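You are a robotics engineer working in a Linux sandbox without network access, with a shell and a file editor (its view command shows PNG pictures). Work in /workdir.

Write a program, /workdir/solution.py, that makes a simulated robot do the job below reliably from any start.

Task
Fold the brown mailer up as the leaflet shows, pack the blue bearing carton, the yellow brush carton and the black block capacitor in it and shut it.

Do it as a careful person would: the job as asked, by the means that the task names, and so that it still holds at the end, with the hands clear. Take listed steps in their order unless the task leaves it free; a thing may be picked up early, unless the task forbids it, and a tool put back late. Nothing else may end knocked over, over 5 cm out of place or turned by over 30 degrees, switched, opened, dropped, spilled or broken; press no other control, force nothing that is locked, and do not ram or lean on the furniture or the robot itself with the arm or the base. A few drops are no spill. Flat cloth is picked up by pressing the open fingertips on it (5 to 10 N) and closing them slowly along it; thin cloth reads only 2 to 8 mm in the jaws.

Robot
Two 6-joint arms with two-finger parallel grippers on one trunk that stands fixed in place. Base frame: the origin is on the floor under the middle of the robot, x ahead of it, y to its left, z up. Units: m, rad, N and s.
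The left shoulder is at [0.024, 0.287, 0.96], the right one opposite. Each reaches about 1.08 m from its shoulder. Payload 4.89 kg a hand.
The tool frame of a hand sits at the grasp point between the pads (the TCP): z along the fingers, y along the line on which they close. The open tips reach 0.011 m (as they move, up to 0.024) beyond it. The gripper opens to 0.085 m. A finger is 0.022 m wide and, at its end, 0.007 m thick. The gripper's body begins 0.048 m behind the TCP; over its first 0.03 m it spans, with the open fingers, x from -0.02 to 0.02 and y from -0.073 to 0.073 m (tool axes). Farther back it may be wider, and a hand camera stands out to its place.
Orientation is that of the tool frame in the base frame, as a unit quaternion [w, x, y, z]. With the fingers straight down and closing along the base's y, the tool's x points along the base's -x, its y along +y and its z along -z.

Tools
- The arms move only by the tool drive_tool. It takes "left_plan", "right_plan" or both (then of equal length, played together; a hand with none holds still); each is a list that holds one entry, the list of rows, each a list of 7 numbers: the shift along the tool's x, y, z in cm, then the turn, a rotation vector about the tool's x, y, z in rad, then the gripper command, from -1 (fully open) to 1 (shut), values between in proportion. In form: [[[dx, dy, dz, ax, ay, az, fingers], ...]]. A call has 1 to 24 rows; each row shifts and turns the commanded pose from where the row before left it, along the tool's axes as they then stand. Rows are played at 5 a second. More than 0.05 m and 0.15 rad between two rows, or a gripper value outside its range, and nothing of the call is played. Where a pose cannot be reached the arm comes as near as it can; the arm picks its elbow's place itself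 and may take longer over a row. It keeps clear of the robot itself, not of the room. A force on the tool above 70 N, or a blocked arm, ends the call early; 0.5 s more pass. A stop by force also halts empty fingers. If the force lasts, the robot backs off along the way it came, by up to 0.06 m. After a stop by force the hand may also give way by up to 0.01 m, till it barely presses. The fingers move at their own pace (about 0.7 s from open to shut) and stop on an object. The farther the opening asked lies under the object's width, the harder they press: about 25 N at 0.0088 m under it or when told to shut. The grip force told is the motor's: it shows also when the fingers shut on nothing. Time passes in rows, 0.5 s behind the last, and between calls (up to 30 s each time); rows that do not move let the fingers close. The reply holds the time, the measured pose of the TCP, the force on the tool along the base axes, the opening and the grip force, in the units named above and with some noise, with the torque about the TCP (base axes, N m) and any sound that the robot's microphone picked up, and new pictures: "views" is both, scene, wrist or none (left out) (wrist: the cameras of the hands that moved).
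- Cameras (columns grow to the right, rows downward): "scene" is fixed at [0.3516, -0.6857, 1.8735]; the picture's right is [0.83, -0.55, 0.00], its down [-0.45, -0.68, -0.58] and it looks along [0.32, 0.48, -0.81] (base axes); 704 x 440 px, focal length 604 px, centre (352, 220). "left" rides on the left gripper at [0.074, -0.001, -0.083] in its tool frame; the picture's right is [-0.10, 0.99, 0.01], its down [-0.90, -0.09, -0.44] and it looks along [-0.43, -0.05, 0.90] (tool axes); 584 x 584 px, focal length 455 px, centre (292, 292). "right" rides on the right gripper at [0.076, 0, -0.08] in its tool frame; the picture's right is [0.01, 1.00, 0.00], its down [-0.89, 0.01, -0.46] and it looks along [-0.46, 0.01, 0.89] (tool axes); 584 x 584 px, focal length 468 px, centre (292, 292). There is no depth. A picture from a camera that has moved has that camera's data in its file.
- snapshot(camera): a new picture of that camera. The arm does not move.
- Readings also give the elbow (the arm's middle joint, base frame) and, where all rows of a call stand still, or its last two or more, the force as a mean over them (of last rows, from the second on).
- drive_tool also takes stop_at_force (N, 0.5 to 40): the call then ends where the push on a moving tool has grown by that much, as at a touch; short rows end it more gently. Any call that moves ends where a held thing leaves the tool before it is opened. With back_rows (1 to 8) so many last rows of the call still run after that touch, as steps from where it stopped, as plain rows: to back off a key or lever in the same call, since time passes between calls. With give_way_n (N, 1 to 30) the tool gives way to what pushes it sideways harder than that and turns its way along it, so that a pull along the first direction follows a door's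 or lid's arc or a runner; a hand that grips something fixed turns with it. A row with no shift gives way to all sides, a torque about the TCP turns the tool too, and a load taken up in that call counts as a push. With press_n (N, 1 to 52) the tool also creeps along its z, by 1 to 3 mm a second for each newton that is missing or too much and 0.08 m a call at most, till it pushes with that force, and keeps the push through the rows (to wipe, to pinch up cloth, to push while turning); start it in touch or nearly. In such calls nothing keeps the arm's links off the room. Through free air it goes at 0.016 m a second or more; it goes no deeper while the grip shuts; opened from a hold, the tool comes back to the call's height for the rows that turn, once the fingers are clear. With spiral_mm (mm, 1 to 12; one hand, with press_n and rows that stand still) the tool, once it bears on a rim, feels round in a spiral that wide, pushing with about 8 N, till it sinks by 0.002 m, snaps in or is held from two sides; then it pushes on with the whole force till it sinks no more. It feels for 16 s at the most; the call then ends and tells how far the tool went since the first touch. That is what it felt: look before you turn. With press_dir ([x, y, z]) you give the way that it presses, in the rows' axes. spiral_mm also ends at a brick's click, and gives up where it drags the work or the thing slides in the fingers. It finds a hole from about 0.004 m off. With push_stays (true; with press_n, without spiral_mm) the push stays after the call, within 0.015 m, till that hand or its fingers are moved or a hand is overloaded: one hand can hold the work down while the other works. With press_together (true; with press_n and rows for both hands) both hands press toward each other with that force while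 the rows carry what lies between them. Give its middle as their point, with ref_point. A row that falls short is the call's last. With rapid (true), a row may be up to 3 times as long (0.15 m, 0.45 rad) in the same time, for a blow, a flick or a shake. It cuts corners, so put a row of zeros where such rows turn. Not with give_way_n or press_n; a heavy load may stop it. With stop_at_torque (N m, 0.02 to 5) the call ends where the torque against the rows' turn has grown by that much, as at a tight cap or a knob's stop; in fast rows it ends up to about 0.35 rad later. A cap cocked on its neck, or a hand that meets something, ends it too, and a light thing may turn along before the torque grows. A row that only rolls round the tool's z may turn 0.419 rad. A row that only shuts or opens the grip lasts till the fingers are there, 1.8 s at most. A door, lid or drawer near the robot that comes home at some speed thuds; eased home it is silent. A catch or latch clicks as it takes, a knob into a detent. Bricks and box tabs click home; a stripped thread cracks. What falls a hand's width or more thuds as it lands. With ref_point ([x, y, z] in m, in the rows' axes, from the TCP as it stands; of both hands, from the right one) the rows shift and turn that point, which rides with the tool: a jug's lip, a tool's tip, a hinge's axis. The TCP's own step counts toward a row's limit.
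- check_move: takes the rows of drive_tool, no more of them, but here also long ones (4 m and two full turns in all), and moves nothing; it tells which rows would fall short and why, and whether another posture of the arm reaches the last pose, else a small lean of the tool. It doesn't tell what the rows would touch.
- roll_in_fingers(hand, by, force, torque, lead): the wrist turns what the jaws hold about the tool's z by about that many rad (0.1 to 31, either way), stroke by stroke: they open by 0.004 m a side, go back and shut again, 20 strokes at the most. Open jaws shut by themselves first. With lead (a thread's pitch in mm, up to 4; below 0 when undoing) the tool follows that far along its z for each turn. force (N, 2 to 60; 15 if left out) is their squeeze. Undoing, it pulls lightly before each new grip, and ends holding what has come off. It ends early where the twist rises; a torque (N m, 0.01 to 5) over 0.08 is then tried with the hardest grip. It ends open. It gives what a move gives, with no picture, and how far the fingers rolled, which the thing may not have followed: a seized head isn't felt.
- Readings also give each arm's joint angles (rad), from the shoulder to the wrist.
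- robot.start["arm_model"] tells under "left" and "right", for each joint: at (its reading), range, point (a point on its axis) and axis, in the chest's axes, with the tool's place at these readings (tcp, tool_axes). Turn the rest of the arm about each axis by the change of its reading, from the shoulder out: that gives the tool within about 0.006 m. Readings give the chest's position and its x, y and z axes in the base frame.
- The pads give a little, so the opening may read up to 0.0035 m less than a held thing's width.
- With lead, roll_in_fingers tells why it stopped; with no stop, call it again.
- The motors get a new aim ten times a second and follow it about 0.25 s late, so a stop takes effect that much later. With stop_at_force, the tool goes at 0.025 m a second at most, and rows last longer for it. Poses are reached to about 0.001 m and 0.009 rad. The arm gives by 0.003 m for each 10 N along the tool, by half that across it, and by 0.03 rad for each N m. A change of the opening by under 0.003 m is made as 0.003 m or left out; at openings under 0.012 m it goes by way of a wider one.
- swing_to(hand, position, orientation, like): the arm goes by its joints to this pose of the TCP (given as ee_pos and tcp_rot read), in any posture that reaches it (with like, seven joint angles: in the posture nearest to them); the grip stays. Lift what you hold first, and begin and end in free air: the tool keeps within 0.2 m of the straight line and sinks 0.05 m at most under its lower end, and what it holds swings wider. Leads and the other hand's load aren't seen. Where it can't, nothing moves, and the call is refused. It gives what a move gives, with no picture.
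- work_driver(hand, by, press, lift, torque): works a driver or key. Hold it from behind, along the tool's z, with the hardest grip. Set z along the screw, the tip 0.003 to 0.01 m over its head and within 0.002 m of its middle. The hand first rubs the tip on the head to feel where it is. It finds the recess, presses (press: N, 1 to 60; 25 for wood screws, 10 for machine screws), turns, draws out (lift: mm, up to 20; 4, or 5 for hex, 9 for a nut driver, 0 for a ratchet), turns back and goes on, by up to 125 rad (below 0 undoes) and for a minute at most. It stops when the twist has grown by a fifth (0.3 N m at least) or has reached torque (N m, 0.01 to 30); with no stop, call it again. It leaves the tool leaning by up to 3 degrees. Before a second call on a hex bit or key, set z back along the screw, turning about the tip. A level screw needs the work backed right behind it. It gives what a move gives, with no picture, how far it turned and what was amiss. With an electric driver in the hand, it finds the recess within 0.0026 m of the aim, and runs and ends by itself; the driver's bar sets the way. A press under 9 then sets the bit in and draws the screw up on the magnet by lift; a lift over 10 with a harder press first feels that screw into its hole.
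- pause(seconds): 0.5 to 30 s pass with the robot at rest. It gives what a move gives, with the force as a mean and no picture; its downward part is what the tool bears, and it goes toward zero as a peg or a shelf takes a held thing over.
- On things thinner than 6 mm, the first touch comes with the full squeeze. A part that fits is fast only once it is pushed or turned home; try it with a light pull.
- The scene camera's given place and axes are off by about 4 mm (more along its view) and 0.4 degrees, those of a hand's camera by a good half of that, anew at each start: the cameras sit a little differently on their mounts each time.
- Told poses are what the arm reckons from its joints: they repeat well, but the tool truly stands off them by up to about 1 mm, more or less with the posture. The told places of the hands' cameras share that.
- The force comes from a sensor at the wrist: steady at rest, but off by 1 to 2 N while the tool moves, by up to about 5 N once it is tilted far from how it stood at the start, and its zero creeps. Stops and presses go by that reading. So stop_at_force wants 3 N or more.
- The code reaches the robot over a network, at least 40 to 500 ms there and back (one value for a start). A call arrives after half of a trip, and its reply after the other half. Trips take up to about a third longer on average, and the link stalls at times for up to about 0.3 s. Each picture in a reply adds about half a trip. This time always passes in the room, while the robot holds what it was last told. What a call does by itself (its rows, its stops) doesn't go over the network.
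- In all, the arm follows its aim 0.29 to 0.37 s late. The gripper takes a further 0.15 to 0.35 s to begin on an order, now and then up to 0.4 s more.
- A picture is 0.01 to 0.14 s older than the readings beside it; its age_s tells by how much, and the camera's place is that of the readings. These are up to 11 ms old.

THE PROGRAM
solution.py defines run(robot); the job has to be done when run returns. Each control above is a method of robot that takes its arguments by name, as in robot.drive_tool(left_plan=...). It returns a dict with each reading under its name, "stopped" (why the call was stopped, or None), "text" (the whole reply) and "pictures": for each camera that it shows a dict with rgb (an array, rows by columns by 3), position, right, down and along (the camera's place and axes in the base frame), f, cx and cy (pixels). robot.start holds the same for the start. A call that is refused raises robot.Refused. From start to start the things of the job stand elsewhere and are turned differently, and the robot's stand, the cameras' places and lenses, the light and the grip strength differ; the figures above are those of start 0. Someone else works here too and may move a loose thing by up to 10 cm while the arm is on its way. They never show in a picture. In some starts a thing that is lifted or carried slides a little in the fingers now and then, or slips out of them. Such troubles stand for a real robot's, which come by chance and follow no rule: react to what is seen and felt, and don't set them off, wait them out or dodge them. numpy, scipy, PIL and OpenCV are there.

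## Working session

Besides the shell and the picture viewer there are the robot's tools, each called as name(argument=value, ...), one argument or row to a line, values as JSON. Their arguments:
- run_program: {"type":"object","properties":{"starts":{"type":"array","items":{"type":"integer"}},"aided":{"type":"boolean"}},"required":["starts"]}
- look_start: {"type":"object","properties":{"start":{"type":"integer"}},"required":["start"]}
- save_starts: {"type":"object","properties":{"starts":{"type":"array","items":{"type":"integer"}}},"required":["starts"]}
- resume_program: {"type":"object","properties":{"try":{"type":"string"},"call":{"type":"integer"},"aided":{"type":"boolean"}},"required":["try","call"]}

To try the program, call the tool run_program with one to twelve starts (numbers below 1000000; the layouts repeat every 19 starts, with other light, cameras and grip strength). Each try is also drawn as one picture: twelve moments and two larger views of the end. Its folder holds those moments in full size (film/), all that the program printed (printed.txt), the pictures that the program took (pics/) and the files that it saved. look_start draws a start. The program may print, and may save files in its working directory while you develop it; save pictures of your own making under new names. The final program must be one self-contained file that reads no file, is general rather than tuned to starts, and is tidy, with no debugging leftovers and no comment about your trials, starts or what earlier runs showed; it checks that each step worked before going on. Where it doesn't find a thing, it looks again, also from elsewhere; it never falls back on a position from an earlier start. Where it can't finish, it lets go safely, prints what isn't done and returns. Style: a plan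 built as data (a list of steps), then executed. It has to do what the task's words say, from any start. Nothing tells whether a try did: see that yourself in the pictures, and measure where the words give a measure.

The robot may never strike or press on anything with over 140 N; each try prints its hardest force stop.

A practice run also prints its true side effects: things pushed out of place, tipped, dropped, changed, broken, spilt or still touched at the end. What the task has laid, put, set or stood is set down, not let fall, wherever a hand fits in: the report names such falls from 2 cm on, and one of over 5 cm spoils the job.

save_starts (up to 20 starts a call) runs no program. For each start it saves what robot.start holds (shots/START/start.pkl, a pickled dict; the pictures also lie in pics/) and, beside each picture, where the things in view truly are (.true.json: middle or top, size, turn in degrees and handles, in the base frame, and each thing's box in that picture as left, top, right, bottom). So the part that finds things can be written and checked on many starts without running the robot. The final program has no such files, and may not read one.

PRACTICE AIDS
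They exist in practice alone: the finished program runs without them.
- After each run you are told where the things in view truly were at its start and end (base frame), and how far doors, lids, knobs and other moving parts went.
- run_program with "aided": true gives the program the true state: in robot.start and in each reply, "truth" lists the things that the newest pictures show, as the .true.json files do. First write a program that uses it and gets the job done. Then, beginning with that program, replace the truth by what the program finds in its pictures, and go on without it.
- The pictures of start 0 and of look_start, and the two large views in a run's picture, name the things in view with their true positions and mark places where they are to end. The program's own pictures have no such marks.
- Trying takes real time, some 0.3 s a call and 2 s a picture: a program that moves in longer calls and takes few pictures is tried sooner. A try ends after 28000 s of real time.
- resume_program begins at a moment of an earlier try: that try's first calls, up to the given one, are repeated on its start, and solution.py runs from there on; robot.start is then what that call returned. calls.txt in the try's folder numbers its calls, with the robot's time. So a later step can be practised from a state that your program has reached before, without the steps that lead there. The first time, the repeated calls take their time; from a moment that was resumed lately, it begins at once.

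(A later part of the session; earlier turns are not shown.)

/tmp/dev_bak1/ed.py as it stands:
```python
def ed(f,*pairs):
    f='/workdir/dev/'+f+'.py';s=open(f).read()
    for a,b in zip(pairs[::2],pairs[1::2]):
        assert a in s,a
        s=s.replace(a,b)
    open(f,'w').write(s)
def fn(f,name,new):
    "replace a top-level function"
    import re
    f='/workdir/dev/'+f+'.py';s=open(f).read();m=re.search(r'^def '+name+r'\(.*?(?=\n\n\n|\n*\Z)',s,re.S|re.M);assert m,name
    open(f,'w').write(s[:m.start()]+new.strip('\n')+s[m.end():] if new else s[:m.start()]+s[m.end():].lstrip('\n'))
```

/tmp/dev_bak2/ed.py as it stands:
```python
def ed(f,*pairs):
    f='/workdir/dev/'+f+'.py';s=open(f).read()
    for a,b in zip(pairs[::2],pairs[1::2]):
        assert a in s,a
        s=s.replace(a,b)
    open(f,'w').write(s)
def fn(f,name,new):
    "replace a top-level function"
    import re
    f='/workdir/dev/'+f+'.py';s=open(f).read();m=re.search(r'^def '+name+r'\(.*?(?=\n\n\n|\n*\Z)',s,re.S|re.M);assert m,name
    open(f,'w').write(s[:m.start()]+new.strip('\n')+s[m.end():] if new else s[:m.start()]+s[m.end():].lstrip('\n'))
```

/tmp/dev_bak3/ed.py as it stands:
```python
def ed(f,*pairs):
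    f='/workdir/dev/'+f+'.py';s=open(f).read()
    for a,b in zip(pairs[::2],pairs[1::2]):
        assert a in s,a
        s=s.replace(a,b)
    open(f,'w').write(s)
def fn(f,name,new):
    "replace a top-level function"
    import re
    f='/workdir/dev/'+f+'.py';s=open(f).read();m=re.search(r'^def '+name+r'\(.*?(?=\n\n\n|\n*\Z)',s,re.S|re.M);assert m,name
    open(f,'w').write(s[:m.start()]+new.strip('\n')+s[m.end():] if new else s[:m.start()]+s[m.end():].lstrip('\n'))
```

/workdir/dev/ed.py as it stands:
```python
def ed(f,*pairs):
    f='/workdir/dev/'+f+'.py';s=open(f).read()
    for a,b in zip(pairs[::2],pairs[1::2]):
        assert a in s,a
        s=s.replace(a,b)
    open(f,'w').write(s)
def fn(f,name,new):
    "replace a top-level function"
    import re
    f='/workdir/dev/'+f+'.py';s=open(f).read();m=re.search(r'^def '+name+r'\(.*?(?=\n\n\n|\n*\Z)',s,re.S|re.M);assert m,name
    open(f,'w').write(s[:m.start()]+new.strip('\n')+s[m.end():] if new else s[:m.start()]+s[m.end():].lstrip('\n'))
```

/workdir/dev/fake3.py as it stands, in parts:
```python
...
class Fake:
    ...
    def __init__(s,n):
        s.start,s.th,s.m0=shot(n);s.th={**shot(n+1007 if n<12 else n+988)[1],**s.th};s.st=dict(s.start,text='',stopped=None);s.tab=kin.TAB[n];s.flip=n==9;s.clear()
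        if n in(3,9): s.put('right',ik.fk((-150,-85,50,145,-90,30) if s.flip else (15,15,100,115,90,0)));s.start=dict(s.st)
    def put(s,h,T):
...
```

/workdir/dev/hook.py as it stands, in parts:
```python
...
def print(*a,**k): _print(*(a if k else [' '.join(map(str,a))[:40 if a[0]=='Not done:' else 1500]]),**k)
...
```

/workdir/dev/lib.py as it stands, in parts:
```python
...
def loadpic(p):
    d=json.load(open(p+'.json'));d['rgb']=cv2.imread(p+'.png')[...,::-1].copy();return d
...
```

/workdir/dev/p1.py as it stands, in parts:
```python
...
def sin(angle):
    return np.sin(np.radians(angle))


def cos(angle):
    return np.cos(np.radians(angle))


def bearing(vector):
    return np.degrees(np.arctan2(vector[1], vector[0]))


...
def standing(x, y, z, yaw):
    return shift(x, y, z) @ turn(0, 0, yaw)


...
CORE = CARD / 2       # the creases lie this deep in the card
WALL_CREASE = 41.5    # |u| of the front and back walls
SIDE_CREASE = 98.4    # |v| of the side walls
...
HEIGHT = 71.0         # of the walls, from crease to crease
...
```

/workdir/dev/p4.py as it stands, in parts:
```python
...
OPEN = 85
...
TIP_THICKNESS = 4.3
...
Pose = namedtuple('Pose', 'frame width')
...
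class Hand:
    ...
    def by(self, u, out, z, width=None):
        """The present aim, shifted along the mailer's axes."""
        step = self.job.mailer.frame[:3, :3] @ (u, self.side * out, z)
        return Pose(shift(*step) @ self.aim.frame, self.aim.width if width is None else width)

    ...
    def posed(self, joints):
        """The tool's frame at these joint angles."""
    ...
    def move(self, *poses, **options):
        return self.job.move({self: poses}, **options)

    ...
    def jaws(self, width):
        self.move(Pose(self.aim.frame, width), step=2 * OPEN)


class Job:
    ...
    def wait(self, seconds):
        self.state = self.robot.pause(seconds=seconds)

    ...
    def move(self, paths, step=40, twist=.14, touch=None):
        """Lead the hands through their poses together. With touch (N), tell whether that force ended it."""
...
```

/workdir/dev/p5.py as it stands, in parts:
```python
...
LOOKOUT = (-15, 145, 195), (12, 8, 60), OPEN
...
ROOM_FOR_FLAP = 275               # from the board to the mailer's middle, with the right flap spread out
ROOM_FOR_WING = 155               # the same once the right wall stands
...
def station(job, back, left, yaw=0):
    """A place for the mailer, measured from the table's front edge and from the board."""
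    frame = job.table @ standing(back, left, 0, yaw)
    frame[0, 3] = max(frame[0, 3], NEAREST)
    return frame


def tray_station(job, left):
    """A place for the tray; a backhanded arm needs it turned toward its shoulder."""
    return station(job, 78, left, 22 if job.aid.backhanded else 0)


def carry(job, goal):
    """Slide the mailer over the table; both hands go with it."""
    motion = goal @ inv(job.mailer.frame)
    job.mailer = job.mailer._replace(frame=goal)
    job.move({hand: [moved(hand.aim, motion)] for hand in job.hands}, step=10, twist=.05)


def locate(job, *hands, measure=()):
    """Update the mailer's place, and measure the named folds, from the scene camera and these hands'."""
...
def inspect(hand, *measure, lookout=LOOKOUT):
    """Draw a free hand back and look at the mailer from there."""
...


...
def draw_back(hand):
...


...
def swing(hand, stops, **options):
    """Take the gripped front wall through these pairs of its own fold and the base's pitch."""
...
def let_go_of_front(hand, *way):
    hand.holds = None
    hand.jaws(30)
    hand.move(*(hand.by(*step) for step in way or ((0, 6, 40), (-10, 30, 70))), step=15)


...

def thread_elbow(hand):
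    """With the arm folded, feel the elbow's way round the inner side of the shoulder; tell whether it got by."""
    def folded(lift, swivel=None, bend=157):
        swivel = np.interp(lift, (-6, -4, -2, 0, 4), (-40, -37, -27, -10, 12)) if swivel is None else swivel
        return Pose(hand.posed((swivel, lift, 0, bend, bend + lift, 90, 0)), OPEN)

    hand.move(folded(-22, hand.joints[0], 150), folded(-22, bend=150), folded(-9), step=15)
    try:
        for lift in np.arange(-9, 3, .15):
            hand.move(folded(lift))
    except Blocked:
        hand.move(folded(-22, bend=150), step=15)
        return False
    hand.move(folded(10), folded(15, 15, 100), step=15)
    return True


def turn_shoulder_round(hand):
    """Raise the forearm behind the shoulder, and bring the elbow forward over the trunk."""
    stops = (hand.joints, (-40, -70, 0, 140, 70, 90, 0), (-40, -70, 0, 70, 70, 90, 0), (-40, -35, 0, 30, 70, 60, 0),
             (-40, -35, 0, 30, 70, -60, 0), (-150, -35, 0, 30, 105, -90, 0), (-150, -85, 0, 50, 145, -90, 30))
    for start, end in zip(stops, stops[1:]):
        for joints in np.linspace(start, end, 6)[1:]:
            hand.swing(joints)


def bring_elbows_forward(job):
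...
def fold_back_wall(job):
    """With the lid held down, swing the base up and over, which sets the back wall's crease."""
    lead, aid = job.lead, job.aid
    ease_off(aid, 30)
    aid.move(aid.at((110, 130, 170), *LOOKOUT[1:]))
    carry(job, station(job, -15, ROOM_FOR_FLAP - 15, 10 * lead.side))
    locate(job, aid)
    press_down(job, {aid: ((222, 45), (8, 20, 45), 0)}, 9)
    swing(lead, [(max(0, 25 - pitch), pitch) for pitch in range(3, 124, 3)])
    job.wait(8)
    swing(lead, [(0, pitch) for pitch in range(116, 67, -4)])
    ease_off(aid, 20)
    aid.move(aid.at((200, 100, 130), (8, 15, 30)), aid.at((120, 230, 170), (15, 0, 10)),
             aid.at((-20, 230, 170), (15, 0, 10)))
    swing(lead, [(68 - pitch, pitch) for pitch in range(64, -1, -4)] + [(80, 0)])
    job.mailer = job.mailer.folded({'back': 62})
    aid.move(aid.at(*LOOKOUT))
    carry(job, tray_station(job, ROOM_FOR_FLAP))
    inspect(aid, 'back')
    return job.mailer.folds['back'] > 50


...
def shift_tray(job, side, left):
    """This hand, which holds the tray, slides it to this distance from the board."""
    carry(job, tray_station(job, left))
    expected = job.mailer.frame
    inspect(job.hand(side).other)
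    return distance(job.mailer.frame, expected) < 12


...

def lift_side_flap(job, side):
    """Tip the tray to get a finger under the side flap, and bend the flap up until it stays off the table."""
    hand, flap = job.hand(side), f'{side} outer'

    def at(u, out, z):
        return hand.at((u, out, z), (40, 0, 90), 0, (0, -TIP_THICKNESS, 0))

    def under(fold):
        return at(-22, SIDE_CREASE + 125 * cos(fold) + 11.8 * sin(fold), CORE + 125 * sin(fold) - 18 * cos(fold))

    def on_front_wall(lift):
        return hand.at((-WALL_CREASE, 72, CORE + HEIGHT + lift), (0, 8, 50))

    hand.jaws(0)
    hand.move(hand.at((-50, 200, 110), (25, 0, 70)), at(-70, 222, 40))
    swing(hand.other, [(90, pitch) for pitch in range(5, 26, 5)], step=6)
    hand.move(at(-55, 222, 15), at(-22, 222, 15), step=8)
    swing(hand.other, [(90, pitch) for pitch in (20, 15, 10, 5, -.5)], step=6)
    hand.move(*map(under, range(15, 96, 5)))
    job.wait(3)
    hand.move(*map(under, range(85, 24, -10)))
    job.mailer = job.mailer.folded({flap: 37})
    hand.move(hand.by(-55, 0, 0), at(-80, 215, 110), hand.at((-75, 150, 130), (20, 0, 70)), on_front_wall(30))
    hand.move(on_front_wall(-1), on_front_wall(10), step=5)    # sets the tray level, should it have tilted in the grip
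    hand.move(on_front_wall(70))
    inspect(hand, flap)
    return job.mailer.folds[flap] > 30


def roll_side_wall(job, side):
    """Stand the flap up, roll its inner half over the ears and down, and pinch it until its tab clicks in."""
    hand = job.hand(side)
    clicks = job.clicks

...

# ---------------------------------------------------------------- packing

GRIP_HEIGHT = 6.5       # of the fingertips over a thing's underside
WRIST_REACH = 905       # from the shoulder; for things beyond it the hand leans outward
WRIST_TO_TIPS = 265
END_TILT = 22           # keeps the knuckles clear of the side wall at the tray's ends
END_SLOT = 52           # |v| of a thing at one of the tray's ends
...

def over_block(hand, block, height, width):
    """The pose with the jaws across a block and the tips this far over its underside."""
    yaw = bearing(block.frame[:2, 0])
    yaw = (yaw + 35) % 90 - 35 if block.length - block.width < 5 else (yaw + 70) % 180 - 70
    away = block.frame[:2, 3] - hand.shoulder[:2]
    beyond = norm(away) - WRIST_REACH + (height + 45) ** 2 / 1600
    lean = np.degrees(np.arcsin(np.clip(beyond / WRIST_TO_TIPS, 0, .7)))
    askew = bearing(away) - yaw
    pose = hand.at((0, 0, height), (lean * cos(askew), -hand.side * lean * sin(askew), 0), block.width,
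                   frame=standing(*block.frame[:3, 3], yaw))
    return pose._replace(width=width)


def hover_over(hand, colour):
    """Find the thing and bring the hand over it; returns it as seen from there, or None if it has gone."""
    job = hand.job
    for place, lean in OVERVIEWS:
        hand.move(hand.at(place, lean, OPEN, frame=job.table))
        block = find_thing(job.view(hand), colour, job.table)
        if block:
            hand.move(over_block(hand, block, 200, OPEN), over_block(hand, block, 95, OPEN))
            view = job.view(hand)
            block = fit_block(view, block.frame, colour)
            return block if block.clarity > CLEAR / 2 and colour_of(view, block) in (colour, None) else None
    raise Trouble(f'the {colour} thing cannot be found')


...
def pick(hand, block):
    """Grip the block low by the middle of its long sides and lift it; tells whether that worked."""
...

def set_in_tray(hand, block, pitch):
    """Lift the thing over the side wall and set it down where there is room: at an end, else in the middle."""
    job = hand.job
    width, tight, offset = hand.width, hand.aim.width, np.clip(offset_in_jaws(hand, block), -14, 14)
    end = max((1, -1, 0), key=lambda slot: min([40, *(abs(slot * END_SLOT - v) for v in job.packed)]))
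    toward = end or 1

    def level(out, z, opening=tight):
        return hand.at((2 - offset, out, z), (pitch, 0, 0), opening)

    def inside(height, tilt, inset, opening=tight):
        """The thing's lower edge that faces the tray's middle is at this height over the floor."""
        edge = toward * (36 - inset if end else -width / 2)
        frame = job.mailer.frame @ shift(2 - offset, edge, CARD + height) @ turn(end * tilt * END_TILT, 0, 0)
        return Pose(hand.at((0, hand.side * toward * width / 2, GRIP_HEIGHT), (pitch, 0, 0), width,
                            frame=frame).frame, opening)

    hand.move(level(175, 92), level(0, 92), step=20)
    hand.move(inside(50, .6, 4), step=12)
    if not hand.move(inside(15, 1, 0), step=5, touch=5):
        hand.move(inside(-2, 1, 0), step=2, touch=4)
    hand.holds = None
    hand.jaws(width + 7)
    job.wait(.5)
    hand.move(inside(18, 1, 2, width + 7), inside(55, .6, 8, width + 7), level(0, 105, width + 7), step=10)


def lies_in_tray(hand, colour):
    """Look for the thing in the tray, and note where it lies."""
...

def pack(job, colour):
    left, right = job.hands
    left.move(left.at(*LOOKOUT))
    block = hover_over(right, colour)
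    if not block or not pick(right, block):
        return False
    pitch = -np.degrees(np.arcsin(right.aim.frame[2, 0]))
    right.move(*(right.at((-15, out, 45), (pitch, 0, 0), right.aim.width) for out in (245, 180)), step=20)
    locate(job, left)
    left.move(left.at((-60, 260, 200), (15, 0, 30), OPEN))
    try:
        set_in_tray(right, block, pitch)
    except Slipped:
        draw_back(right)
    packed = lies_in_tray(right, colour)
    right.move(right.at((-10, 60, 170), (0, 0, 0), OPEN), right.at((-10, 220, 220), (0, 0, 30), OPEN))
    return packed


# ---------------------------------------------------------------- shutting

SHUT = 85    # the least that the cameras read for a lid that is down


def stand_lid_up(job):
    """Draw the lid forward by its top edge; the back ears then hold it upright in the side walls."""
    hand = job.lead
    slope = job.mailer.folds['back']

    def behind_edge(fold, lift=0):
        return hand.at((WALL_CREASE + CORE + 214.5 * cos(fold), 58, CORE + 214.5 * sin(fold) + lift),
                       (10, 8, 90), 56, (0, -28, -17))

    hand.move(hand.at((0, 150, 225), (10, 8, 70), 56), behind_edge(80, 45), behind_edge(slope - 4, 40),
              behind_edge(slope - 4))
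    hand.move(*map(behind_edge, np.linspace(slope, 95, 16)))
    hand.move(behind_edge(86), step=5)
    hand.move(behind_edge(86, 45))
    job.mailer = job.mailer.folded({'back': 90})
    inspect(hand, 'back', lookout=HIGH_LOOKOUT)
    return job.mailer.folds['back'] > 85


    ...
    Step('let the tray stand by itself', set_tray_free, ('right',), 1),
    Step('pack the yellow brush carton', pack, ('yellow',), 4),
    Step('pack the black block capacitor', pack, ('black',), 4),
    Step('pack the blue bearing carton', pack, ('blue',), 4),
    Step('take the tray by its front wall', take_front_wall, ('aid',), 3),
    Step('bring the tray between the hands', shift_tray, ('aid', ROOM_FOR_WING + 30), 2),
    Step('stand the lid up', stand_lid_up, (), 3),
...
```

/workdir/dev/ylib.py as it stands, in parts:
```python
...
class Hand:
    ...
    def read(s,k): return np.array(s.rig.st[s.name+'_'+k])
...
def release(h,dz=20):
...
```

```bash
cd /workdir && python3 - <<'EOF'
import sys;sys.path.insert(0,'dev')
from ed import *
fn('p5','tray_station','')
ed('p5','carry(job, tray_station(job, ROOM_FOR_FLAP))','carry(job, station(job, 75, ROOM_FOR_FLAP, 22 if aid.backhanded else 0))',
'carry(job, tray_station(job, left))','carry(job, station(job, 80, left))',
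'''    carry(job, station(job, -15, ROOM_FOR_FLAP - 15, 10 * lead.side))
''','''    far = norm((station(job, -15, ROOM_FOR_FLAP - 15)[:3, 3] - lead.shoulder)[:2])
    carry(job, station(job, -15, ROOM_FOR_FLAP - 15, lead.side * np.interp(far, (720, 800), (10, 24))))
''')
fn('p5','lift_side_flap','''
def lift_side_flap(job, side):
    """Tip the tray to get a finger under the side flap, and bend the flap up until it stays off the table."""
    hand, flap = job.hand(side), f'{side} outer'
    lean, radius = ((0, 40, 0), 136) if hand.backhanded else ((40, 0, 90), 125)    # from its end, or from the front

    def at(u, out, z):
        return hand.at((u, out, z), lean, 0, (0, -TIP_THICKNESS, 0))

    def beside(away, z):
        return at(-22 - away * sin(lean[2]), SIDE_CREASE + radius - 1 + away * cos(lean[2]), z)

    def under(fold):
        return at(-22, SIDE_CREASE + radius * cos(fold) + 11.8 * sin(fold), CORE + radius * sin(fold) - 18 * cos(fold))

    def on_front_wall(lift):
        return hand.at((-WALL_CREASE, 72, CORE + HEIGHT + lift), (0, 8, 50))

    hand.jaws(0)
    hand.move(hand.at((-50, 200, 110), np.multiply(lean, .7)), beside(48, 40))
    swing(hand.other, [(90, pitch) for pitch in range(5, 26, 5)], step=6)
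    hand.move(beside(33, 15), beside(0, 15), step=8)
    swing(hand.other, [(90, pitch) for pitch in (20, 15, 10, 5, -.5)], step=6)
    hand.move(*map(under, range(15, 96, 5)), step=6)
    job.wait(3)
    hand.move(*map(under, range(85, 24, -10)))
    job.mailer = job.mailer.folded({flap: 37})
    hand.move(beside(55, 38), beside(58, 110), hand.at((-75, 150, 130), (lean[0] / 2, 0, 70)), on_front_wall(30))
    hand.move(on_front_wall(-1), on_front_wall(10), step=5)    # sets the tray level, should it have tilted in the grip
    hand.move(on_front_wall(70))
    inspect(hand, flap)
    return job.mailer.folds[flap] > 30
''')
EOF
export OMP_NUM_THREADS=1; NS=[2,3,4,16] TO=8 python3 dev/fake3.py; NS=[9] NOPACK=1 V=[14,15] python3 dev/fake3.py | cut -c1-200
```

```text
5 grip the front wall  low -96@3 low -54@4
6 fold up the back wall  gap 29@3 low -140@3 low -96@16
7 fold up the front wall  low -5@3 low 11@2
0 bring the elbows forward None 
1 find the flat mailer [753. 157.] 
2 feel the height of the table [753. 157.] 
3 survey the table [753. 157.] 
4 slide the front wall over the edge [699. 178.] mboard=-4
5 grip the front wall [699. 178.] gap=14
6 fold up the back wall [712. 178.] lim=4 gap=10 low=15 mfront=-45
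7 fold up the front wall [712. 178.] 
8 have the mailer in the right hand [788. 231.] 
9 fold in the left back ear [788. 231.] 
10 fold in the left front ear [788. 231.] 
11 pass the mailer to the left hand [788. 231.] 
12 fold in the right back ear [800. 239.] 
13 fold in the right front ear [782. 228.] 
     [782. 228.]  l[717. 270.  47.] z[ 3. -7.] r[832.  93. 183.] z[ 7. 12.] q[-139.  -91.   33.  108.  -94.  -44.] 
     [783. 231.]  l[735. 278.  47.] z[ 3. -7.] r[840.  33. 110.] z[-11.  24.] q[-149.  -93.   25.  108. -118.    7.] 
     [783. 231.]  l[717. 273.  47.] z[ 3. -7.] r[881. -31.  43.] z[-15.  33.] q[-157.  -93.   10.   99. -130.   -3.] 
     [783. 231.]  l[742. 284.  77.] z[-18. -17.] r[881. -31.  43.] z[-15.  33.] q[-157.  -93.   10.   99. -130.   -3.] 
     [791. 233.]  l[749. 287.  77.] z[-18. -17.] r[868.  15.  18.] z[-15.  33.] q[-154.  -95.   10.   94. -130.    1.] lim=5
     [791. 233.]  l[725. 275.  46.] z[ 4. -7.] r[868.  15.  18.] z[-15.  33.] q[-154.  -95.   10.   94. -130.    1.] lim=5
     [791. 233.]  l[725. 275.  46.] z[ 4. -7.] r[850.  55. 103.] z[-15.  33.] q[-151.  -89.   10.   98. -130.    5.] lim=5
     [791. 233.]  l[725. 275.  46.] z[ 4. -7.] r[811. 138. 141.] z[-15.  33.] q[-145.  -87.   10.   95. -129.   12.] 
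     [791. 233.]  l[725. 275.  46.] z[ 4. -7.] r[865.  21.  45.] z[-15.  33.] q[-154.  -93.   10.   96. -130.    2.] 
     [775. 229.]  l[709. 271.  46.] z[ 4. -7.] r[832.  -2. 119.] z[-15.  19.] q[-150.  -87.   15.  113. -115.  -25.] 
     [775. 229.]  l[709. 271.  46.] z[ 4. -7.] r[768. 135. 106.] z[-3.  6.] q[-135.  -92.   26.  112.  -97.  -33.] 
     [775. 229.]  l[709. 271.  46.] z[ 4. -7.] r[768. 146. 103.] z[-3.  7.] q[-135.  -91.   23.  109.  -98.  -30.] 
     [778. 231.]  l[713. 274.  46.] z[ 4. -7.] r[771. 149.  83.] z[-3.  7.] q[-135.  -92.   22.  107.  -98.  -30.] 
     [778. 231.]  l[713. 274.  46.] z[ 4. -7.] r[771. 149. 143.] z[-3.  7.] q[-135.  -83.   12.  106.  -98.  -30.] 
     [778. 231.]  l[713. 274.  46.] z[ 4. -7.] r[828.  96. 183.] z[ 7. 12.] q[-139.  -92.   33.  108.  -94.  -43.] 
14 lift the right side flap [778. 231.] lim=5
     [763. 225.]  l[711. 273.  46.] z[ 4. -7.] r[893. -20. 115.] z[2. 4.] q[-147.  -84.   10.  102.  -93.    7.] 
     [763. 225.]  l[697. 267.  46.] z[ 4. -7.] r[880. -26.  64.] z[-4.  9.] q[-149.  -91.   18.  106. -100.    6.] 
     [762. 224.]  l[696. 266.  46.] z[ 4. -7.] r[820. 100. 115.] z[-3.  9.] q[-140.  -84.   10.  102.  -99.   15.] 
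     [756. 220.]  l[690. 262.  46.] z[ 4. -7.] r[788. 150.  63.] z[-4.  9.] q[-136.  -89.   13.  101.  -99.   19.] 
     [757. 221.]  l[691. 263.  46.] z[ 4. -7.] r[789. 150.  27.] z[-4.  9.] q[-136.  -93.   16.   99.  -99.   19.] 
     [754. 219.]  l[688. 261.  46.] z[ 4. -7.] r[790. 142.  11.] z[-0.  0.] q[-134.  -91.   11.  100.  -90.   21.] gap=17
     [754. 219.]  l[688. 261.  46.] z[ 4. -7.] r[794. 134.  14.] z[-0.  0.] q[-135.  -92.   13.  101.  -90.   20.] gap=20
     [754. 219.]  l[688. 261.  46.] z[ 4. -7.] r[794. 133.  13.] z[-0.  0.] q[-135.  -92.   14.  101.  -90.   20.] gap=25
     [754. 219.]  l[688. 261.  46.] z[ 4. -7.] r[794. 133.  13.] z[-0.  0.] q[-135.  -92.   14.  101.  -90.   20.] gap=26
     [749. 215.]  l[683. 257.  46.] z[ 4. -7.] r[789. 128.  93.] z[-0.  0.] q[-135.  -85.   10.  105.  -90.   20.] gap=23
     [753. 218.]  l[687. 260.  46.] z[ 4. -7.] r[792. 135.  90.] z[5. 2.] q[-134.  -93.   26.  108.  -88.   21.] 
     [760. 223.]  l[694. 266.  46.] z[ 4. -7.] r[799. 140.  67.] z[5. 2.] q[-134.  -93.   22.  104.  -88.   21.] 
     [760. 223.]  l[694. 266.  46.] z[ 4. -7.] r[799. 140. 117.] z[5. 2.] q[-134.  -87.   16.  104.  -88.   21.] 
     [760. 223.]  l[694. 266.  46.] z[ 4. -7.] r[809.  88. 183.] z[ 5. 12.] q[-139.  -93.   38.  113.  -96.  -43.] 
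15 roll the right side wall in [760. 223.] gap=17
16 make room at the left [723.  59.] 
17 pass the mailer to the right hand [885. 141.] 
18 lift the left side flap [887. 144.] ly=-38
19 roll the left side wall in [887. 144.] ly=-12
20 make room beside the board [817. 247.] 
21 let the tray stand by itself [817. 247.] 
22 pack the yellow brush carton [817. 247.] 
23 pack the black block capacitor [817. 247.] 
24 pack the blue bearing carton [817. 247.] 
25 take the tray by its front wall [817. 247.] 
26 bring the tray between the hands [858. 186.] 
27 stand the lid up [858. 186.] slack=6
28 fold in the first wing [858. 186.] 
29 take the tray in the other hand [858. 186.] 
30 fold in the second wing [928. 226.] gap=28
31 hold the tray by its side wall [873. 199.] 
32 bend the tuck flap [873. 199.] slack=4
33 crease the tuck flap [873. 199.] slack=24
34 shut the lid [873. 199.] slack=25
35 press the lid home [873. 199.] 
36 take the hands away [873. 199.] 
```

```bash
cd /workdir && export OMP_NUM_THREADS=1; NS=[9] NOPACK=1 TO=19 V=[18,19] python3 dev/fake3.py | grep 'ly=' | cut -c1-200; python3 -c "
import cv2,numpy as np
ims=[cv2.resize(cv2.imread(f'shots/{3011+19*k}/pics/000_scene.png'),(352,220)) for k in range(9)]
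cv2.imwrite('/tmp/a.png',np.vstack([np.hstack(ims[i:i+3]) for i in (0,3,6)]))"
```

```text
     [885. 141.]  l[800. 360.  37.] z[37.  2.] r[847.  73.  47.] z[-0.  8.] q[-142.  -93.   19.  101.  -97.  -54.] ly=-33
     [773.  82.]  l[688. 300.  37.] z[37.  2.] r[762.  15.  77.] z[-24.   7.] q[-145.  -86.   10.  122. -110.  -59.] ly=-31
     [887. 144.]  l[850. 365.  12.] z[37.  2.] r[849.  76.  46.] z[0. 8.] q[-141.  -93.   18.  100.  -96.  -54.] ly=-38
     [887. 144.]  l[854. 290. 112.] z[37.  2.] r[849.  76.  46.] z[0. 8.] q[-141.  -93.   18.  100.  -96.  -54.] ly=-38
     [887. 144.]  l[850. 359.  35.] z[37.  2.] r[849.  76.  46.] z[0. 8.] q[-141.  -93.   18.  100.  -96.  -54.] ly=-33
     [887. 144.]  l[811. 276. 125.] z[16. -0.] r[849.  76.  46.] z[0. 8.] q[-141.  -93.   18.  100.  -96.  -54.] ly=-35
18 lift the left side flap [887. 144.] ly=-38
     [887. 144.]  l[872. 420. 115.] z[ 1. -4.] r[849.  76.  46.] z[0. 8.] q[-141.  -93.   18.  100.  -96.  -54.] ly=11
     [887. 144.]  l[872. 420.  64.] z[  1. -10.] r[849.  76.  46.] z[0. 8.] q[-141.  -93.   18.  100.  -96.  -54.] ly=-12
     [887. 144.]  l[880. 281. 115.] z[  1. -10.] r[849.  76.  46.] z[0. 8.] q[-141.  -93.   18.  100.  -96.  -54.] ly=-4
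19 roll the left side wall in [887. 144.] ly=-12
```

View /tmp/a.png

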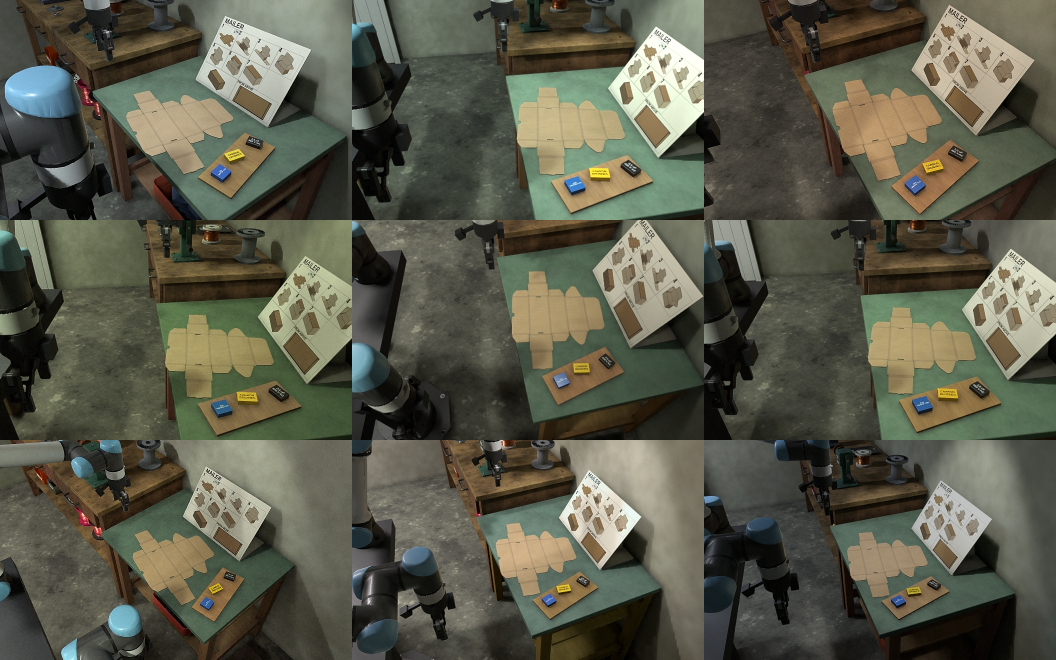

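```bash
cd /workdir && export OMP_NUM_THREADS=1; python3 - <<'EOF'
exec(open('dev/lib.py').read())
def ray(k,x,y):
    d=loadpic(f'shots/{3011+19*k}/pics/000_scene');x=(x-352*(k%3))*2;y=(y-220*(k//3))*2
    v=np.array(d['along'])+np.array(d['right'])*(x-d['cx'])/d['f']+np.array(d['down'])*(y-d['cy'])/d['f'];return np.array(d['position'])*1000,v/norm(v)
def tri(*o):
    A=0;b=0
    for p,v in (ray(*x) for x in o): M=np.eye(3)-np.outer(v,v);A=A+M;b=b+M@p
    return np.linalg.solve(A,b)
print('bench near-front',tri((1,512,47),(6,103,512),(0,92,72),(3,162,283)))
print('bench near-back',tri((6,194,480),(0,203,37),(3,281,281)))
print('winder base',tri((3,185,255),(8,845,478),(1,534,26)))
print('spool base',tri((3,250,260),(6,148,465),(1,598,28),(0,152,24)))
EOF
```

```text
bench near-front [626.58 557.29 831.15]
bench near-back [1142.72  472.94  875.73]
winder base [ 768.59 1058.8   775.13]
spool base [1077.98  842.1   828.67]
```

```bash
cd /workdir && python3 - <<'EOF'
import sys;sys.path.insert(0,'dev')
from ed import *
fn('p5','over_block','''
def over_block(hand, block, height, width):
    """The pose with the jaws across a block and the tips this far over its underside."""
    yaw = bearing(block.frame[:2, 0])
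    yaw = (yaw + 35) % 90 - 35 if block.length - block.width < 5 else (yaw + 70) % 180 - 70
    away = block.frame[:2, 3] - hand.shoulder[:2]
    beyond = norm(away) - WRIST_REACH + (height + 45) ** 2 / 1600
    lean = np.degrees(np.arcsin(np.clip(beyond / WRIST_TO_TIPS, 0, .6)))
    outward = np.array([cos(bearing(away) - yaw), sin(bearing(away) - yaw)])
    favoured = outward * (4, 1)    # leaning along the block keeps both fingertips at one height
    along, across = lean * favoured / (favoured @ outward)
    pose = hand.at((0, 0, height + lean / 12), (along, -hand.side * across, 0), block.width,
                   frame=standing(*block.frame[:3, 3], yaw))
    return pose._replace(width=width)
''')
ed('p5','''# ---------------------------------------------------------------- packing

''','''# ---------------------------------------------------------------- packing
# The board lies on the right, so poses are given as for the right hand, whichever hand takes them up.

''',
"hand.move(hand.at(place, lean, OPEN, frame=job.table))","hand.move(job.right.at(place, lean, OPEN, frame=job.table))",
"return hand.at((2 - offset, out, z), (pitch, 0, 0), opening)","return job.right.at((2 - offset, out, z), (pitch, 0, 0), opening)",
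'''        return Pose(hand.at((0, hand.side * toward * width / 2, GRIP_HEIGHT), (pitch, 0, 0), width,
                            frame=frame).frame, opening)
''','''        pose = job.right.at((0, -toward * width / 2, GRIP_HEIGHT), (pitch, 0, 0), width, frame=frame)
        return pose._replace(width=opening)
''',
'''    hand.holds = None
    hand.jaws(width + 7)
    job.wait(.5)
''','''    release(hand, width + 7)
''',
'''def set_in_tray(hand, block, pitch):''','''def release(hand, width):
    hand.holds = None
    hand.jaws(width)
    hand.job.wait(.5)


def set_on_table(hand):
    hand.move(hand.by(0, 0, -60), step=3, touch=4)
    release(hand, hand.width + 14)
    draw_back(hand)


def set_in_tray(hand, block, pitch):''',
"END_TILT = 22 ","MOST_PITCH = 15         # of a hand that still fits between the tray's front and back walls\nEND_TILT = 22 ",
"pack, ('yellow',), 4","pack, ('yellow',), 5","pack, ('black',), 4","pack, ('black',), 5","pack, ('blue',), 4","pack, ('blue',), 5",
"shift_tray, ('aid', ROOM_FOR_WING + 30), 2","centre_tray, (), 2",
'''def stand_lid_up(job):''','''def centre_tray(job):
    return job.aid.backhanded or shift_tray(job, 'aid', ROOM_FOR_WING + 30)


def stand_lid_up(job):''')
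fn('p5','pack','''
def pack(job, colour):
    """One hand fetches the thing; the other watches the tray, unless it has to keep off the board."""
    lead, aid = job.lead, job.aid
    if aid.backhanded:
        inspect(lead)
    aid.move(Pose(aid.posed(BACKHANDED_REST), OPEN) if aid.backhanded else aid.at(*LOOKOUT))
    block = hover_over(lead, colour)
    if not block or not pick(lead, block):
        return False
    pitch = -np.degrees(np.arcsin(lead.aim.frame[2, 0]))
    lead.move(job.right.at((-15, 245, 45), (pitch, 0, 0), lead.aim.width), step=20)
    if abs(pitch) > MOST_PITCH:    # it has to be taken anew, from where the hand need not lean
        lead.move(lead.by(-10, -25, 0))
        set_on_table(lead)
        return False
    lead.move(lead.by(0, -65, 0), step=20)
    if not aid.backhanded:
        locate(job, aid)
        aid.move(aid.at((-60, 260, 200), (15, 0, 30), OPEN))
    try:
        set_in_tray(lead, block, pitch)
    except Slipped:
        draw_back(lead)
    packed = lies_in_tray(lead, colour)
    lead.move(lead.at((-10, 60, 170), (0, 0, 0), OPEN), lead.at((-10, 220, 220), (0, 0, 30), OPEN))
    return packed
''')
fn('p5','turn_shoulder_round','''
def turn_shoulder_round(hand):
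    """Raise the forearm behind the shoulder, and bring the elbow forward over the trunk."""
    stops = (hand.joints, (-40, -70, 0, 140, 140, 90, 0), (-40, -70, 0, 70, 110, 90, 0), (-40, -35, 0, 30, 70, 60, 0),
             (-40, -35, 0, 30, 70, -60, 0), (-150, -35, 0, 30, 105, -90, 0), BACKHANDED_REST)
    for start, end in zip(stops, stops[1:]):
        for joints in np.linspace(start, end, 6)[1:]:
            hand.swing(joints)
''')
ed('p5','''def thread_elbow(hand):''','''BACKHANDED_REST = -165, -85, 0, 70, 165, -90, 15    # joint angles


def thread_elbow(hand):''')
EOF
sed -i 's/ik.fk((-150,-85,50,145,-90,30)/ik.fk(np.delete(BACKHANDED_REST,2)/' dev/fake3.py
export OMP_NUM_THREADS=1; cat dev/fanfit2.py | head -30; NS=[9] V=[2,3,22,23,25] python3 dev/fake3.py | cut -c1-200 | grep -vE '^(5|6|7|8|9|1[0-9]) '
```

```text
import sys;sys.path.insert(0,'/workdir/dev')
from ik import *
np.set_printoptions(precision=1,suppress=True,linewidth=220)
def fan(p,ch=0):
    x,y,zc,R,yaw,tilt=p
    F=shift(x,y,zc)@turn(0,0,yaw)@turn(0,tilt,0)@shift(0,-R,0);I=inv(F)
    def sd(q):
        q=apply(I,q);a=np.maximum(-q[:,0],q[:,0]-150);r=np.hypot(q[:,1],q[:,2])-R
        return np.hypot(np.maximum(a,0),np.maximum(r,0))+np.minimum(np.maximum(a,r),0)
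    return sd
t=np.radians(np.arange(0,360,6))
def fore(kind,r0,r1,b):
    z0=b if kind!='bend' else 60
    P=[np.c_[r*np.cos(t),r*np.sin(t),t*0+z] for z in np.linspace(z0,340,70) for r in[r0-(r0-r1)*(z-60)/280]];r=r0-(r0-r1)*(z0-60)/280
    for a in range(0,91,4):
        if kind=='bend': P.append(np.c_[r0*np.cos(t),58-(58+r0*np.sin(t))*cos(a),60-(60+r0*np.sin(t))*sin(a)])
        if kind=='caps': P.append(np.c_[r*np.cos(t)*cos(a),r*np.sin(t)*cos(a),t*0+z0-r*sin(a)])
    return np.vstack(P)
def clr(sd,q,P): return sd(apply(chain([*q,0,90,0])[3],P)).min()
def tip(x,y,z): return np.c_[x+np.linspace(-10.4,10.4,43),np.zeros(43)+y+.8,np.zeros(43)+z]
D={9:([(140,-502,1400),(100,-472,1400),(70,-457,1400),(140,-508,1350),(100,-480,1350),(70,-462,1350),(40,-485,1350),(140,-530,1300),(100,-501,1300),(70,-480,1300),(40,-498,1300)],
      [(20.1,-11.8,142.1),(.1,-9.8,140.6),(-15.1,-8.8,140.1),(-30.1,-8.7,140),(-45,-8.3,139.5),(-59.9,-8.6,139.6),(35.6,-16.3,159),(-17,-5.6,158.3),(-9.9,-5.5,158.1),(-24.4,-5.3,158)]),
   3:([(100,-506,1400),(70,-485,1400),(100,-510,1350),(70,-487,1350),(100,-527,1300),(70,-504,1300),(40,-484,1300)],[(-3.9,-15.7,159),(6.6,-18.3,159.1),(6,-19.6,147),(-16.3,-5.3,157.9),(-13.6,-4.8,157.8),(-3.8,-2.3,158)])}
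def res(p,s,P):
    sd=fan(p);return [sd(tip(*x)).min() for x in D[s][0]]+[clr(sd,q,P) for q in D[s][1]]
J=np.array([-14,-10,-8,-6,-4,-2,0,2,4,6,10])
for kind,b in(('bend',0),('caps',10),('cyl',10)):
    f=lambda x:np.r_[res(x[:6],9,fore(kind,*x[9:12])),res([x[6],x[7],x[2]-14,x[3],x[4]+x[8],x[5]],3,fore(kind,*x[9:12])),(x[8]-2)/2]
    r=least_squares(f,[68,-457,1406,235,-37,-5,0,-445,2,53,42,b],loss='soft_l1',max_nfev=40);x=r.x;print(kind,round(r.cost,1),x,'\n',r.fun)
    P=fore(kind,*x[9:12])
0 bring the elbows forward None 
1 find the flat mailer [753. 157.] 
     [753. 157.]  l[537. 276. 222.] z[0. 0.] r[ 690. -135.  253.] z[-15.  -0.] q[-148.  -92.   57.  159.  -98.   31.] 
     [753. 157.]  l[537. 276. 222.] z[0. 0.] r[ 689. -103.  238.] z[-17.   0.] q[-146.  -92.   54.  156.  -99.   33.] 
     [753. 157.]  l[778. 166. 115.] z[ 9. -1.] r[ 689. -103.  238.] z[-17.  -0.] q[-146.  -92.   54.  156.  -99.   33.] 
     [753. 157.]  l[808. 152.  20.] z[10. -1.] r[ 689. -103.  238.] z[-17.  -0.] q[-146.  -92.   54.  156.  -99.   33.] 
     [753. 157.]  l[808. 152.  -3.] z[10. -1.] r[ 689. -103.  238.] z[-17.  -0.] q[-146.  -92.   54.  156.  -99.   33.] 
     [753. 157.]  l[808. 152. -10.] z[10. -1.] r[ 689. -103.  238.] z[-17.  -0.] q[-146.  -92.   54.  156.  -99.   33.] 
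     [753. 157.]  l[808. 152.  50.] z[10. -1.] r[ 689. -103.  238.] z[-17.  -0.] q[-146.  -92.   54.  156.  -99.   33.] 
2 feel the height of the table [753. 157.] 
     [753. 157.]  l[787. 272. 154.] z[ 5. -0.] r[766. -29. 179.] z[-6. -2.] q[-142.  -93.   43.  136.  -92.  -29.] 
     [753. 157.]  l[784. 287. 167.] z[5. 0.] r[782. -13. 167.] z[-5. -0.] q[-142.  -92.   39.  131.  -93.  -42.] 
     [753. 157.]  l[685. 270. 236.] z[1. 0.] r[682. -39. 236.] z[-12.   0.] q[-141.  -93.   55.  151.  -98.   27.] 
     [753. 157.]  l[668. 267. 247.] z[0. 0.] r[665. -43. 247.] z[-12.  -0.] q[-140.  -92.   57.  154.  -98.   39.] 
3 survey the table [753. 157.] 
4 slide the front wall over the edge [699. 178.] mboard=-4
20 make room beside the board [817. 247.] 
21 let the tray stand by itself [817. 247.] 
     [817. 247.]  l[798. 389. 183.] z[12. -7.] r[812. 103. 183.] z[10.  8.] q[-137.  -93.   38.  111.  -89.  -20.] 
     [817. 247.]  l[798. 389. 183.] z[12. -7.] r[ 751. -159.  283.] z[1. 3.] q[-149.  -93.   63.  148.  -92.    1.] 
     [817. 247.]  l[798. 389. 183.] z[12. -7.] r[ 698. -388.  372.] z[-0.  0.] q[-165.  -85.   70.  165.  -90.   15.] 
     [817. 247.]  l[728. 115. 215.] z[12. -3.] r[ 698. -388.  372.] z[-0.  0.] q[-165.  -85.   70.  165.  -90.   15.] 
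     [817. 247.]  l[ 657. -160.  247.] z[10.  1.] r[ 698. -388.  372.] z[-0.  0.] q[-165.  -85.   70.  165.  -90.   15.] 
     [817. 247.]  l[ 866. -109.  138.] z[18. -4.] r[ 698. -388.  372.] z[-0.  0.] q[-165.  -85.   70.  165.  -90.   15.] slack=25 low=-8
     [817. 247.]  l[ 866. -109.  103.] z[16. -4.] r[ 698. -388.  372.] z[-0.  0.] q[-165.  -85.   70.  165.  -90.   15.] slack=22 low=3
     [817. 247.]  l[ 866. -109.  103.] z[16. -4.] r[ 698. -388.  372.] z[-0.  0.] q[-165.  -85.   70.  165.  -90.   15.] slack=22 low=6
     [817. 247.]  l[ 866. -109.   36.] z[14. -3.] r[ 698. -388.  372.] z[-0.  0.] q[-165.  -85.   70.  165.  -90.   15.] slack=21 low=-6
     [817. 247.]  l[ 866. -109.   15.] z[14. -3.] r[ 698. -388.  372.] z[-0.  0.] q[-165.  -85.   70.  165.  -90.   15.] slack=20 low=-4
     [817. 247.]  l[ 866. -109.   15.] z[14. -3.] r[ 698. -388.  372.] z[-0.  0.] q[-165.  -85.   70.  165.  -90.   15.] slack=20 low=-2
     [817. 247.]  l[ 866. -109.   40.] z[14. -3.] r[ 698. -388.  372.] z[-0.  0.] q[-165.  -85.   70.  165.  -90.   15.] slack=20 low=-4
     [817. 247.]  l[815.   2.  45.] z[14.  1.] r[ 698. -388.  372.] z[-0.  0.] q[-165.  -85.   70.  165.  -90.   15.] slack=29 low=4
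     [817. 247.]  l[819. -63.  45.] z[14.  1.] r[ 698. -388.  372.] z[-0.  0.] q[-165.  -85.   70.  165.  -90.   15.] low=-5
     [817. 247.]  l[821. 212.  92.] z[14.  1.] r[ 698. -388.  372.] z[-0.  0.] q[-165.  -85.   70.  165.  -90.   15.] 
     [817. 247.]  l[819. 247.  92.] z[14.  1.] r[ 698. -388.  372.] z[-0.  0.] q[-165.  -85.   70.  165.  -90.   15.] 
     [817. 247.]  l[817. 295.  62.] z[14. 13.] r[ 698. -388.  372.] z[-0.  0.] q[-165.  -85.   70.  165.  -90.   15.] 
     [817. 247.]  l[817. 297.  30.] z[13. 21.] r[ 698. -388.  372.] z[-0.  0.] q[-165.  -85.   70.  165.  -90.   15.] 
     [817. 247.]  l[817. 297.  13.] z[13. 21.] r[ 698. -388.  372.] z[-0.  0.] q[-165.  -85.   70.  165.  -90.   15.] 
     [817. 247.]  l[817. 297.  13.] z[13. 21.] r[ 698. -388.  372.] z[-0.  0.] q[-165.  -85.   70.  165.  -90.   15.] 
     [817. 247.]  l[820. 247. 103.] z[14.  1.] r[ 698. -388.  372.] z[-0.  0.] q[-165.  -85.   70.  165.  -90.   15.] 
     [817. 247.]  l[842. 248. 117.] z[0. 0.] r[ 698. -388.  372.] z[-0.  0.] q[-165.  -85.   70.  165.  -90.   15.] 
     [817. 247.]  l[796. 466. 207.] z[0. 0.] r[ 698. -388.  372.] z[-0.  0.] q[-165.  -85.   70.  165.  -90.   15.] 
22 pack the yellow brush carton [817. 247.] slack=20 low=-8
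     [817. 247.]  l[798. 389. 183.] z[12. -7.] r[ 698. -388.  372.] z[-0.  0.] q[-165.  -85.   70.  165.  -90.   15.] 
     [817. 247.]  l[798. 389. 183.] z[12. -7.] r[ 698. -388.  372.] z[-0.  0.] q[-165.  -85.   70.  165.  -90.   15.] 
     [817. 247.]  l[728. 115. 215.] z[12. -3.] r[ 698. -388.  372.] z[-0.  0.] q[-165.  -85.   70.  165.  -90.   15.] 
     [817. 247.]  l[ 657. -160.  247.] z[10.  1.] r[ 698. -388.  372.] z[-0.  0.] q[-165.  -85.   70.  165.  -90.   15.] 
     [817. 247.]  l[932. -99. 214.] z[ 23. -25.] r[ 698. -388.  372.] z[-0.  0.] q[-165.  -85.   70.  165.  -90.   15.] low=18
     [817. 247.]  l[965. -91. 105.] z[ 21. -26.] r[ 698. -388.  372.] z[-0.  0.] q[-165.  -85.   70.  165.  -90.   15.] slack=14
     [817. 247.]  l[965. -91. 105.] z[ 21. -26.] r[ 698. -388.  372.] z[-0.  0.] q[-165.  -85.   70.  165.  -90.   15.] slack=16
     [817. 247.]  l[965. -91.  38.] z[ 20. -25.] r[ 698. -388.  372.] z[-0.  0.] q[-165.  -85.   70.  165.  -90.   15.] slack=10
     [817. 247.]  l[965. -91.  16.] z[ 20. -24.] r[ 698. -388.  372.] z[-0.  0.] q[-165.  -85.   70.  165.  -90.   15.] slack=8
     [817. 247.]  l[965. -91.  16.] z[ 20. -24.] r[ 698. -388.  372.] z[-0.  0.] q[-165.  -85.   70.  165.  -90.   15.] slack=8
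     [817. 247.]  l[965. -91.  42.] z[ 20. -25.] r[ 698. -388.  372.] z[-0.  0.] q[-165.  -85.   70.  165.  -90.   15.] slack=9
     [817. 247.]  l[815.   2.  45.] z[31.  2.] r[ 698. -388.  372.] z[-0.  0.] q[-165.  -85.   70.  165.  -90.   15.] slack=20 low=15
     [817. 247.]  l[807. -24.  45.] z[31.  2.] r[ 698. -388.  372.] z[-0.  0.] q[-165.  -85.   70.  165.  -90.   15.] 
     [817. 247.]  l[807. -24. -15.] z[31.  2.] r[ 698. -388.  372.] z[-0.  0.] q[-165.  -85.   70.  165.  -90.   15.] 
     [817. 247.]  l[807. -24. -15.] z[31.  2.] r[ 698. -388.  372.] z[-0.  0.] q[-165.  -85.   70.  165.  -90.   15.] 
     [817. 247.]  l[757. -27.  60.] z[31.  2.] r[ 698. -388.  372.] z[-0.  0.] q[-165.  -85.   70.  165.  -90.   15.] 
     [817. 247.]  l[784. 242. 139.] z[20. -7.] r[ 698. -388.  372.] z[-0.  0.] q[-165.  -85.   70.  165.  -90.   15.] 
     [817. 247.]  l[798. 389. 183.] z[12. -7.] r[ 698. -388.  372.] z[-0.  0.] q[-165.  -85.   70.  165.  -90.   15.] 
     [817. 247.]  l[798. 389. 183.] z[12. -7.] r[ 698. -388.  372.] z[-0.  0.] q[-165.  -85.   70.  165.  -90.   15.] 
     [817. 247.]  l[728. 115. 215.] z[12. -3.] r[ 698. -388.  372.] z[-0.  0.] q[-165.  -85.   70.  165.  -90.   15.] 
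     [817. 247.]  l[ 657. -160.  247.] z[10.  1.] r[ 698. -388.  372.] z[-0.  0.] q[-165.  -85.   70.  165.  -90.   15.] 
     [817. 247.]  l[932. -99. 214.] z[ 23. -25.] r[ 698. -388.  372.] z[-0.  0.] q[-165.  -85.   70.  165.  -90.   15.] low=18
     [817. 247.]  l[965. -91. 105.] z[ 21. -26.] r[ 698. -388.  372.] z[-0.  0.] q[-165.  -85.   70.  165.  -90.   15.] slack=14
     [817. 247.]  l[965. -91. 105.] z[ 21. -26.] r[ 698. -388.  372.] z[-0.  0.] q[-165.  -85.   70.  165.  -90.   15.] slack=16
     [817. 247.]  l[965. -91.  38.] z[ 20. -25.] r[ 698. -388.  372.] z[-0.  0.] q[-165.  -85.   70.  165.  -90.   15.] slack=10
     [817. 247.]  l[965. -91.  16.] z[ 20. -24.] r[ 698. -388.  372.] z[-0.  0.] q[-165.  -85.   70.  165.  -90.   15.] slack=8
     [817. 247.]  l[965. -91.  16.] z[ 20. -24.] r[ 698. -388.  372.] z[-0.  0.] q[-165.  -85.   70.  165.  -90.   15.] slack=8
     [817. 247.]  l[965. -91.  42.] z[ 20. -25.] r[ 698. -388.  372.] z[-0.  0.] q[-165.  -85.   70.  165.  -90.   15.] slack=9
     [817. 247.]  l[815.   2.  45.] z[31.  2.] r[ 698. -388.  372.] z[-0.  0.] q[-165.  -85.   70.  165.  -90.   15.] slack=20 low=15
     [817. 247.]  l[807. -24.  45.] z[31.  2.] r[ 698. -388.  372.] z[-0.  0.] q[-165.  -85.   70.  165.  -90.   15.] 
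     [817. 247.]  l[807. -24. -15.] z[31.  2.] r[ 698. -388.  372.] z[-0.  0.] q[-165.  -85.   70.  165.  -90.   15.] 
     [817. 247.]  l[807. -24. -15.] z[31.  2.] r[ 698. -388.  372.] z[-0.  0.] q[-165.  -85.   70.  165.  -90.   15.] 
     [817. 247.]  l[757. -27.  60.] z[31.  2.] r[ 698. -388.  372.] z[-0.  0.] q[-165.  -85.   70.  165.  -90.   15.] 
23 pack the black block capacitor [817. 247.] slack=8 low=15
24 pack the blue bearing carton [817. 247.] slack=22 low=-26
     [817. 247.]  l[796. 466. 207.] z[ 0. -0.] r[ 758. -127.  270.] z[-0.  3.] q[-148.  -92.   58.  145.  -93.   -1.] 
     [817. 247.]  l[796. 466. 207.] z[ 0. -0.] r[812. 103. 183.] z[10.  8.] q[-137.  -93.   38.  111.  -89.  -20.] 
     [817. 247.]  l[796. 466. 207.] z[ 0. -0.] r[780. 173.  86.] z[-0.  8.] q[-134.  -89.   15.  101.  -96.  -47.] 
     [817. 247.]  l[796. 466. 207.] z[ 0. -0.] r[779. 179.  46.] z[-0.  8.] q[-134.  -92.   16.   98.  -96.  -46.] 
     [817. 247.]  l[796. 466. 207.] z[ 0. -0.] r[779. 179.  47.] z[-0.  8.] q[-134.  -92.   16.   99.  -96.  -46.] 
     [817. 247.]  l[798. 389. 183.] z[12. -7.] r[779. 179.  47.] z[-0.  8.] q[-134.  -92.   16.   99.  -96.  -46.] 
25 take the tray by its front wall [817. 247.] 
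26 bring the tray between the hands [817. 247.] 
27 stand the lid up [817. 247.] 
28 fold in the first wing [817. 247.] ly=17
29 take the tray in the other hand [817. 247.] 
30 fold in the second wing [884. 293.] gap=28
31 hold the tray by its side wall [837. 265.] 
32 bend the tuck flap [837. 265.] 
33 crease the tuck flap [837. 265.] 
34 shut the lid [837. 265.] 
35 press the lid home [837. 265.] 
36 take the hands away [837. 265.] 
```

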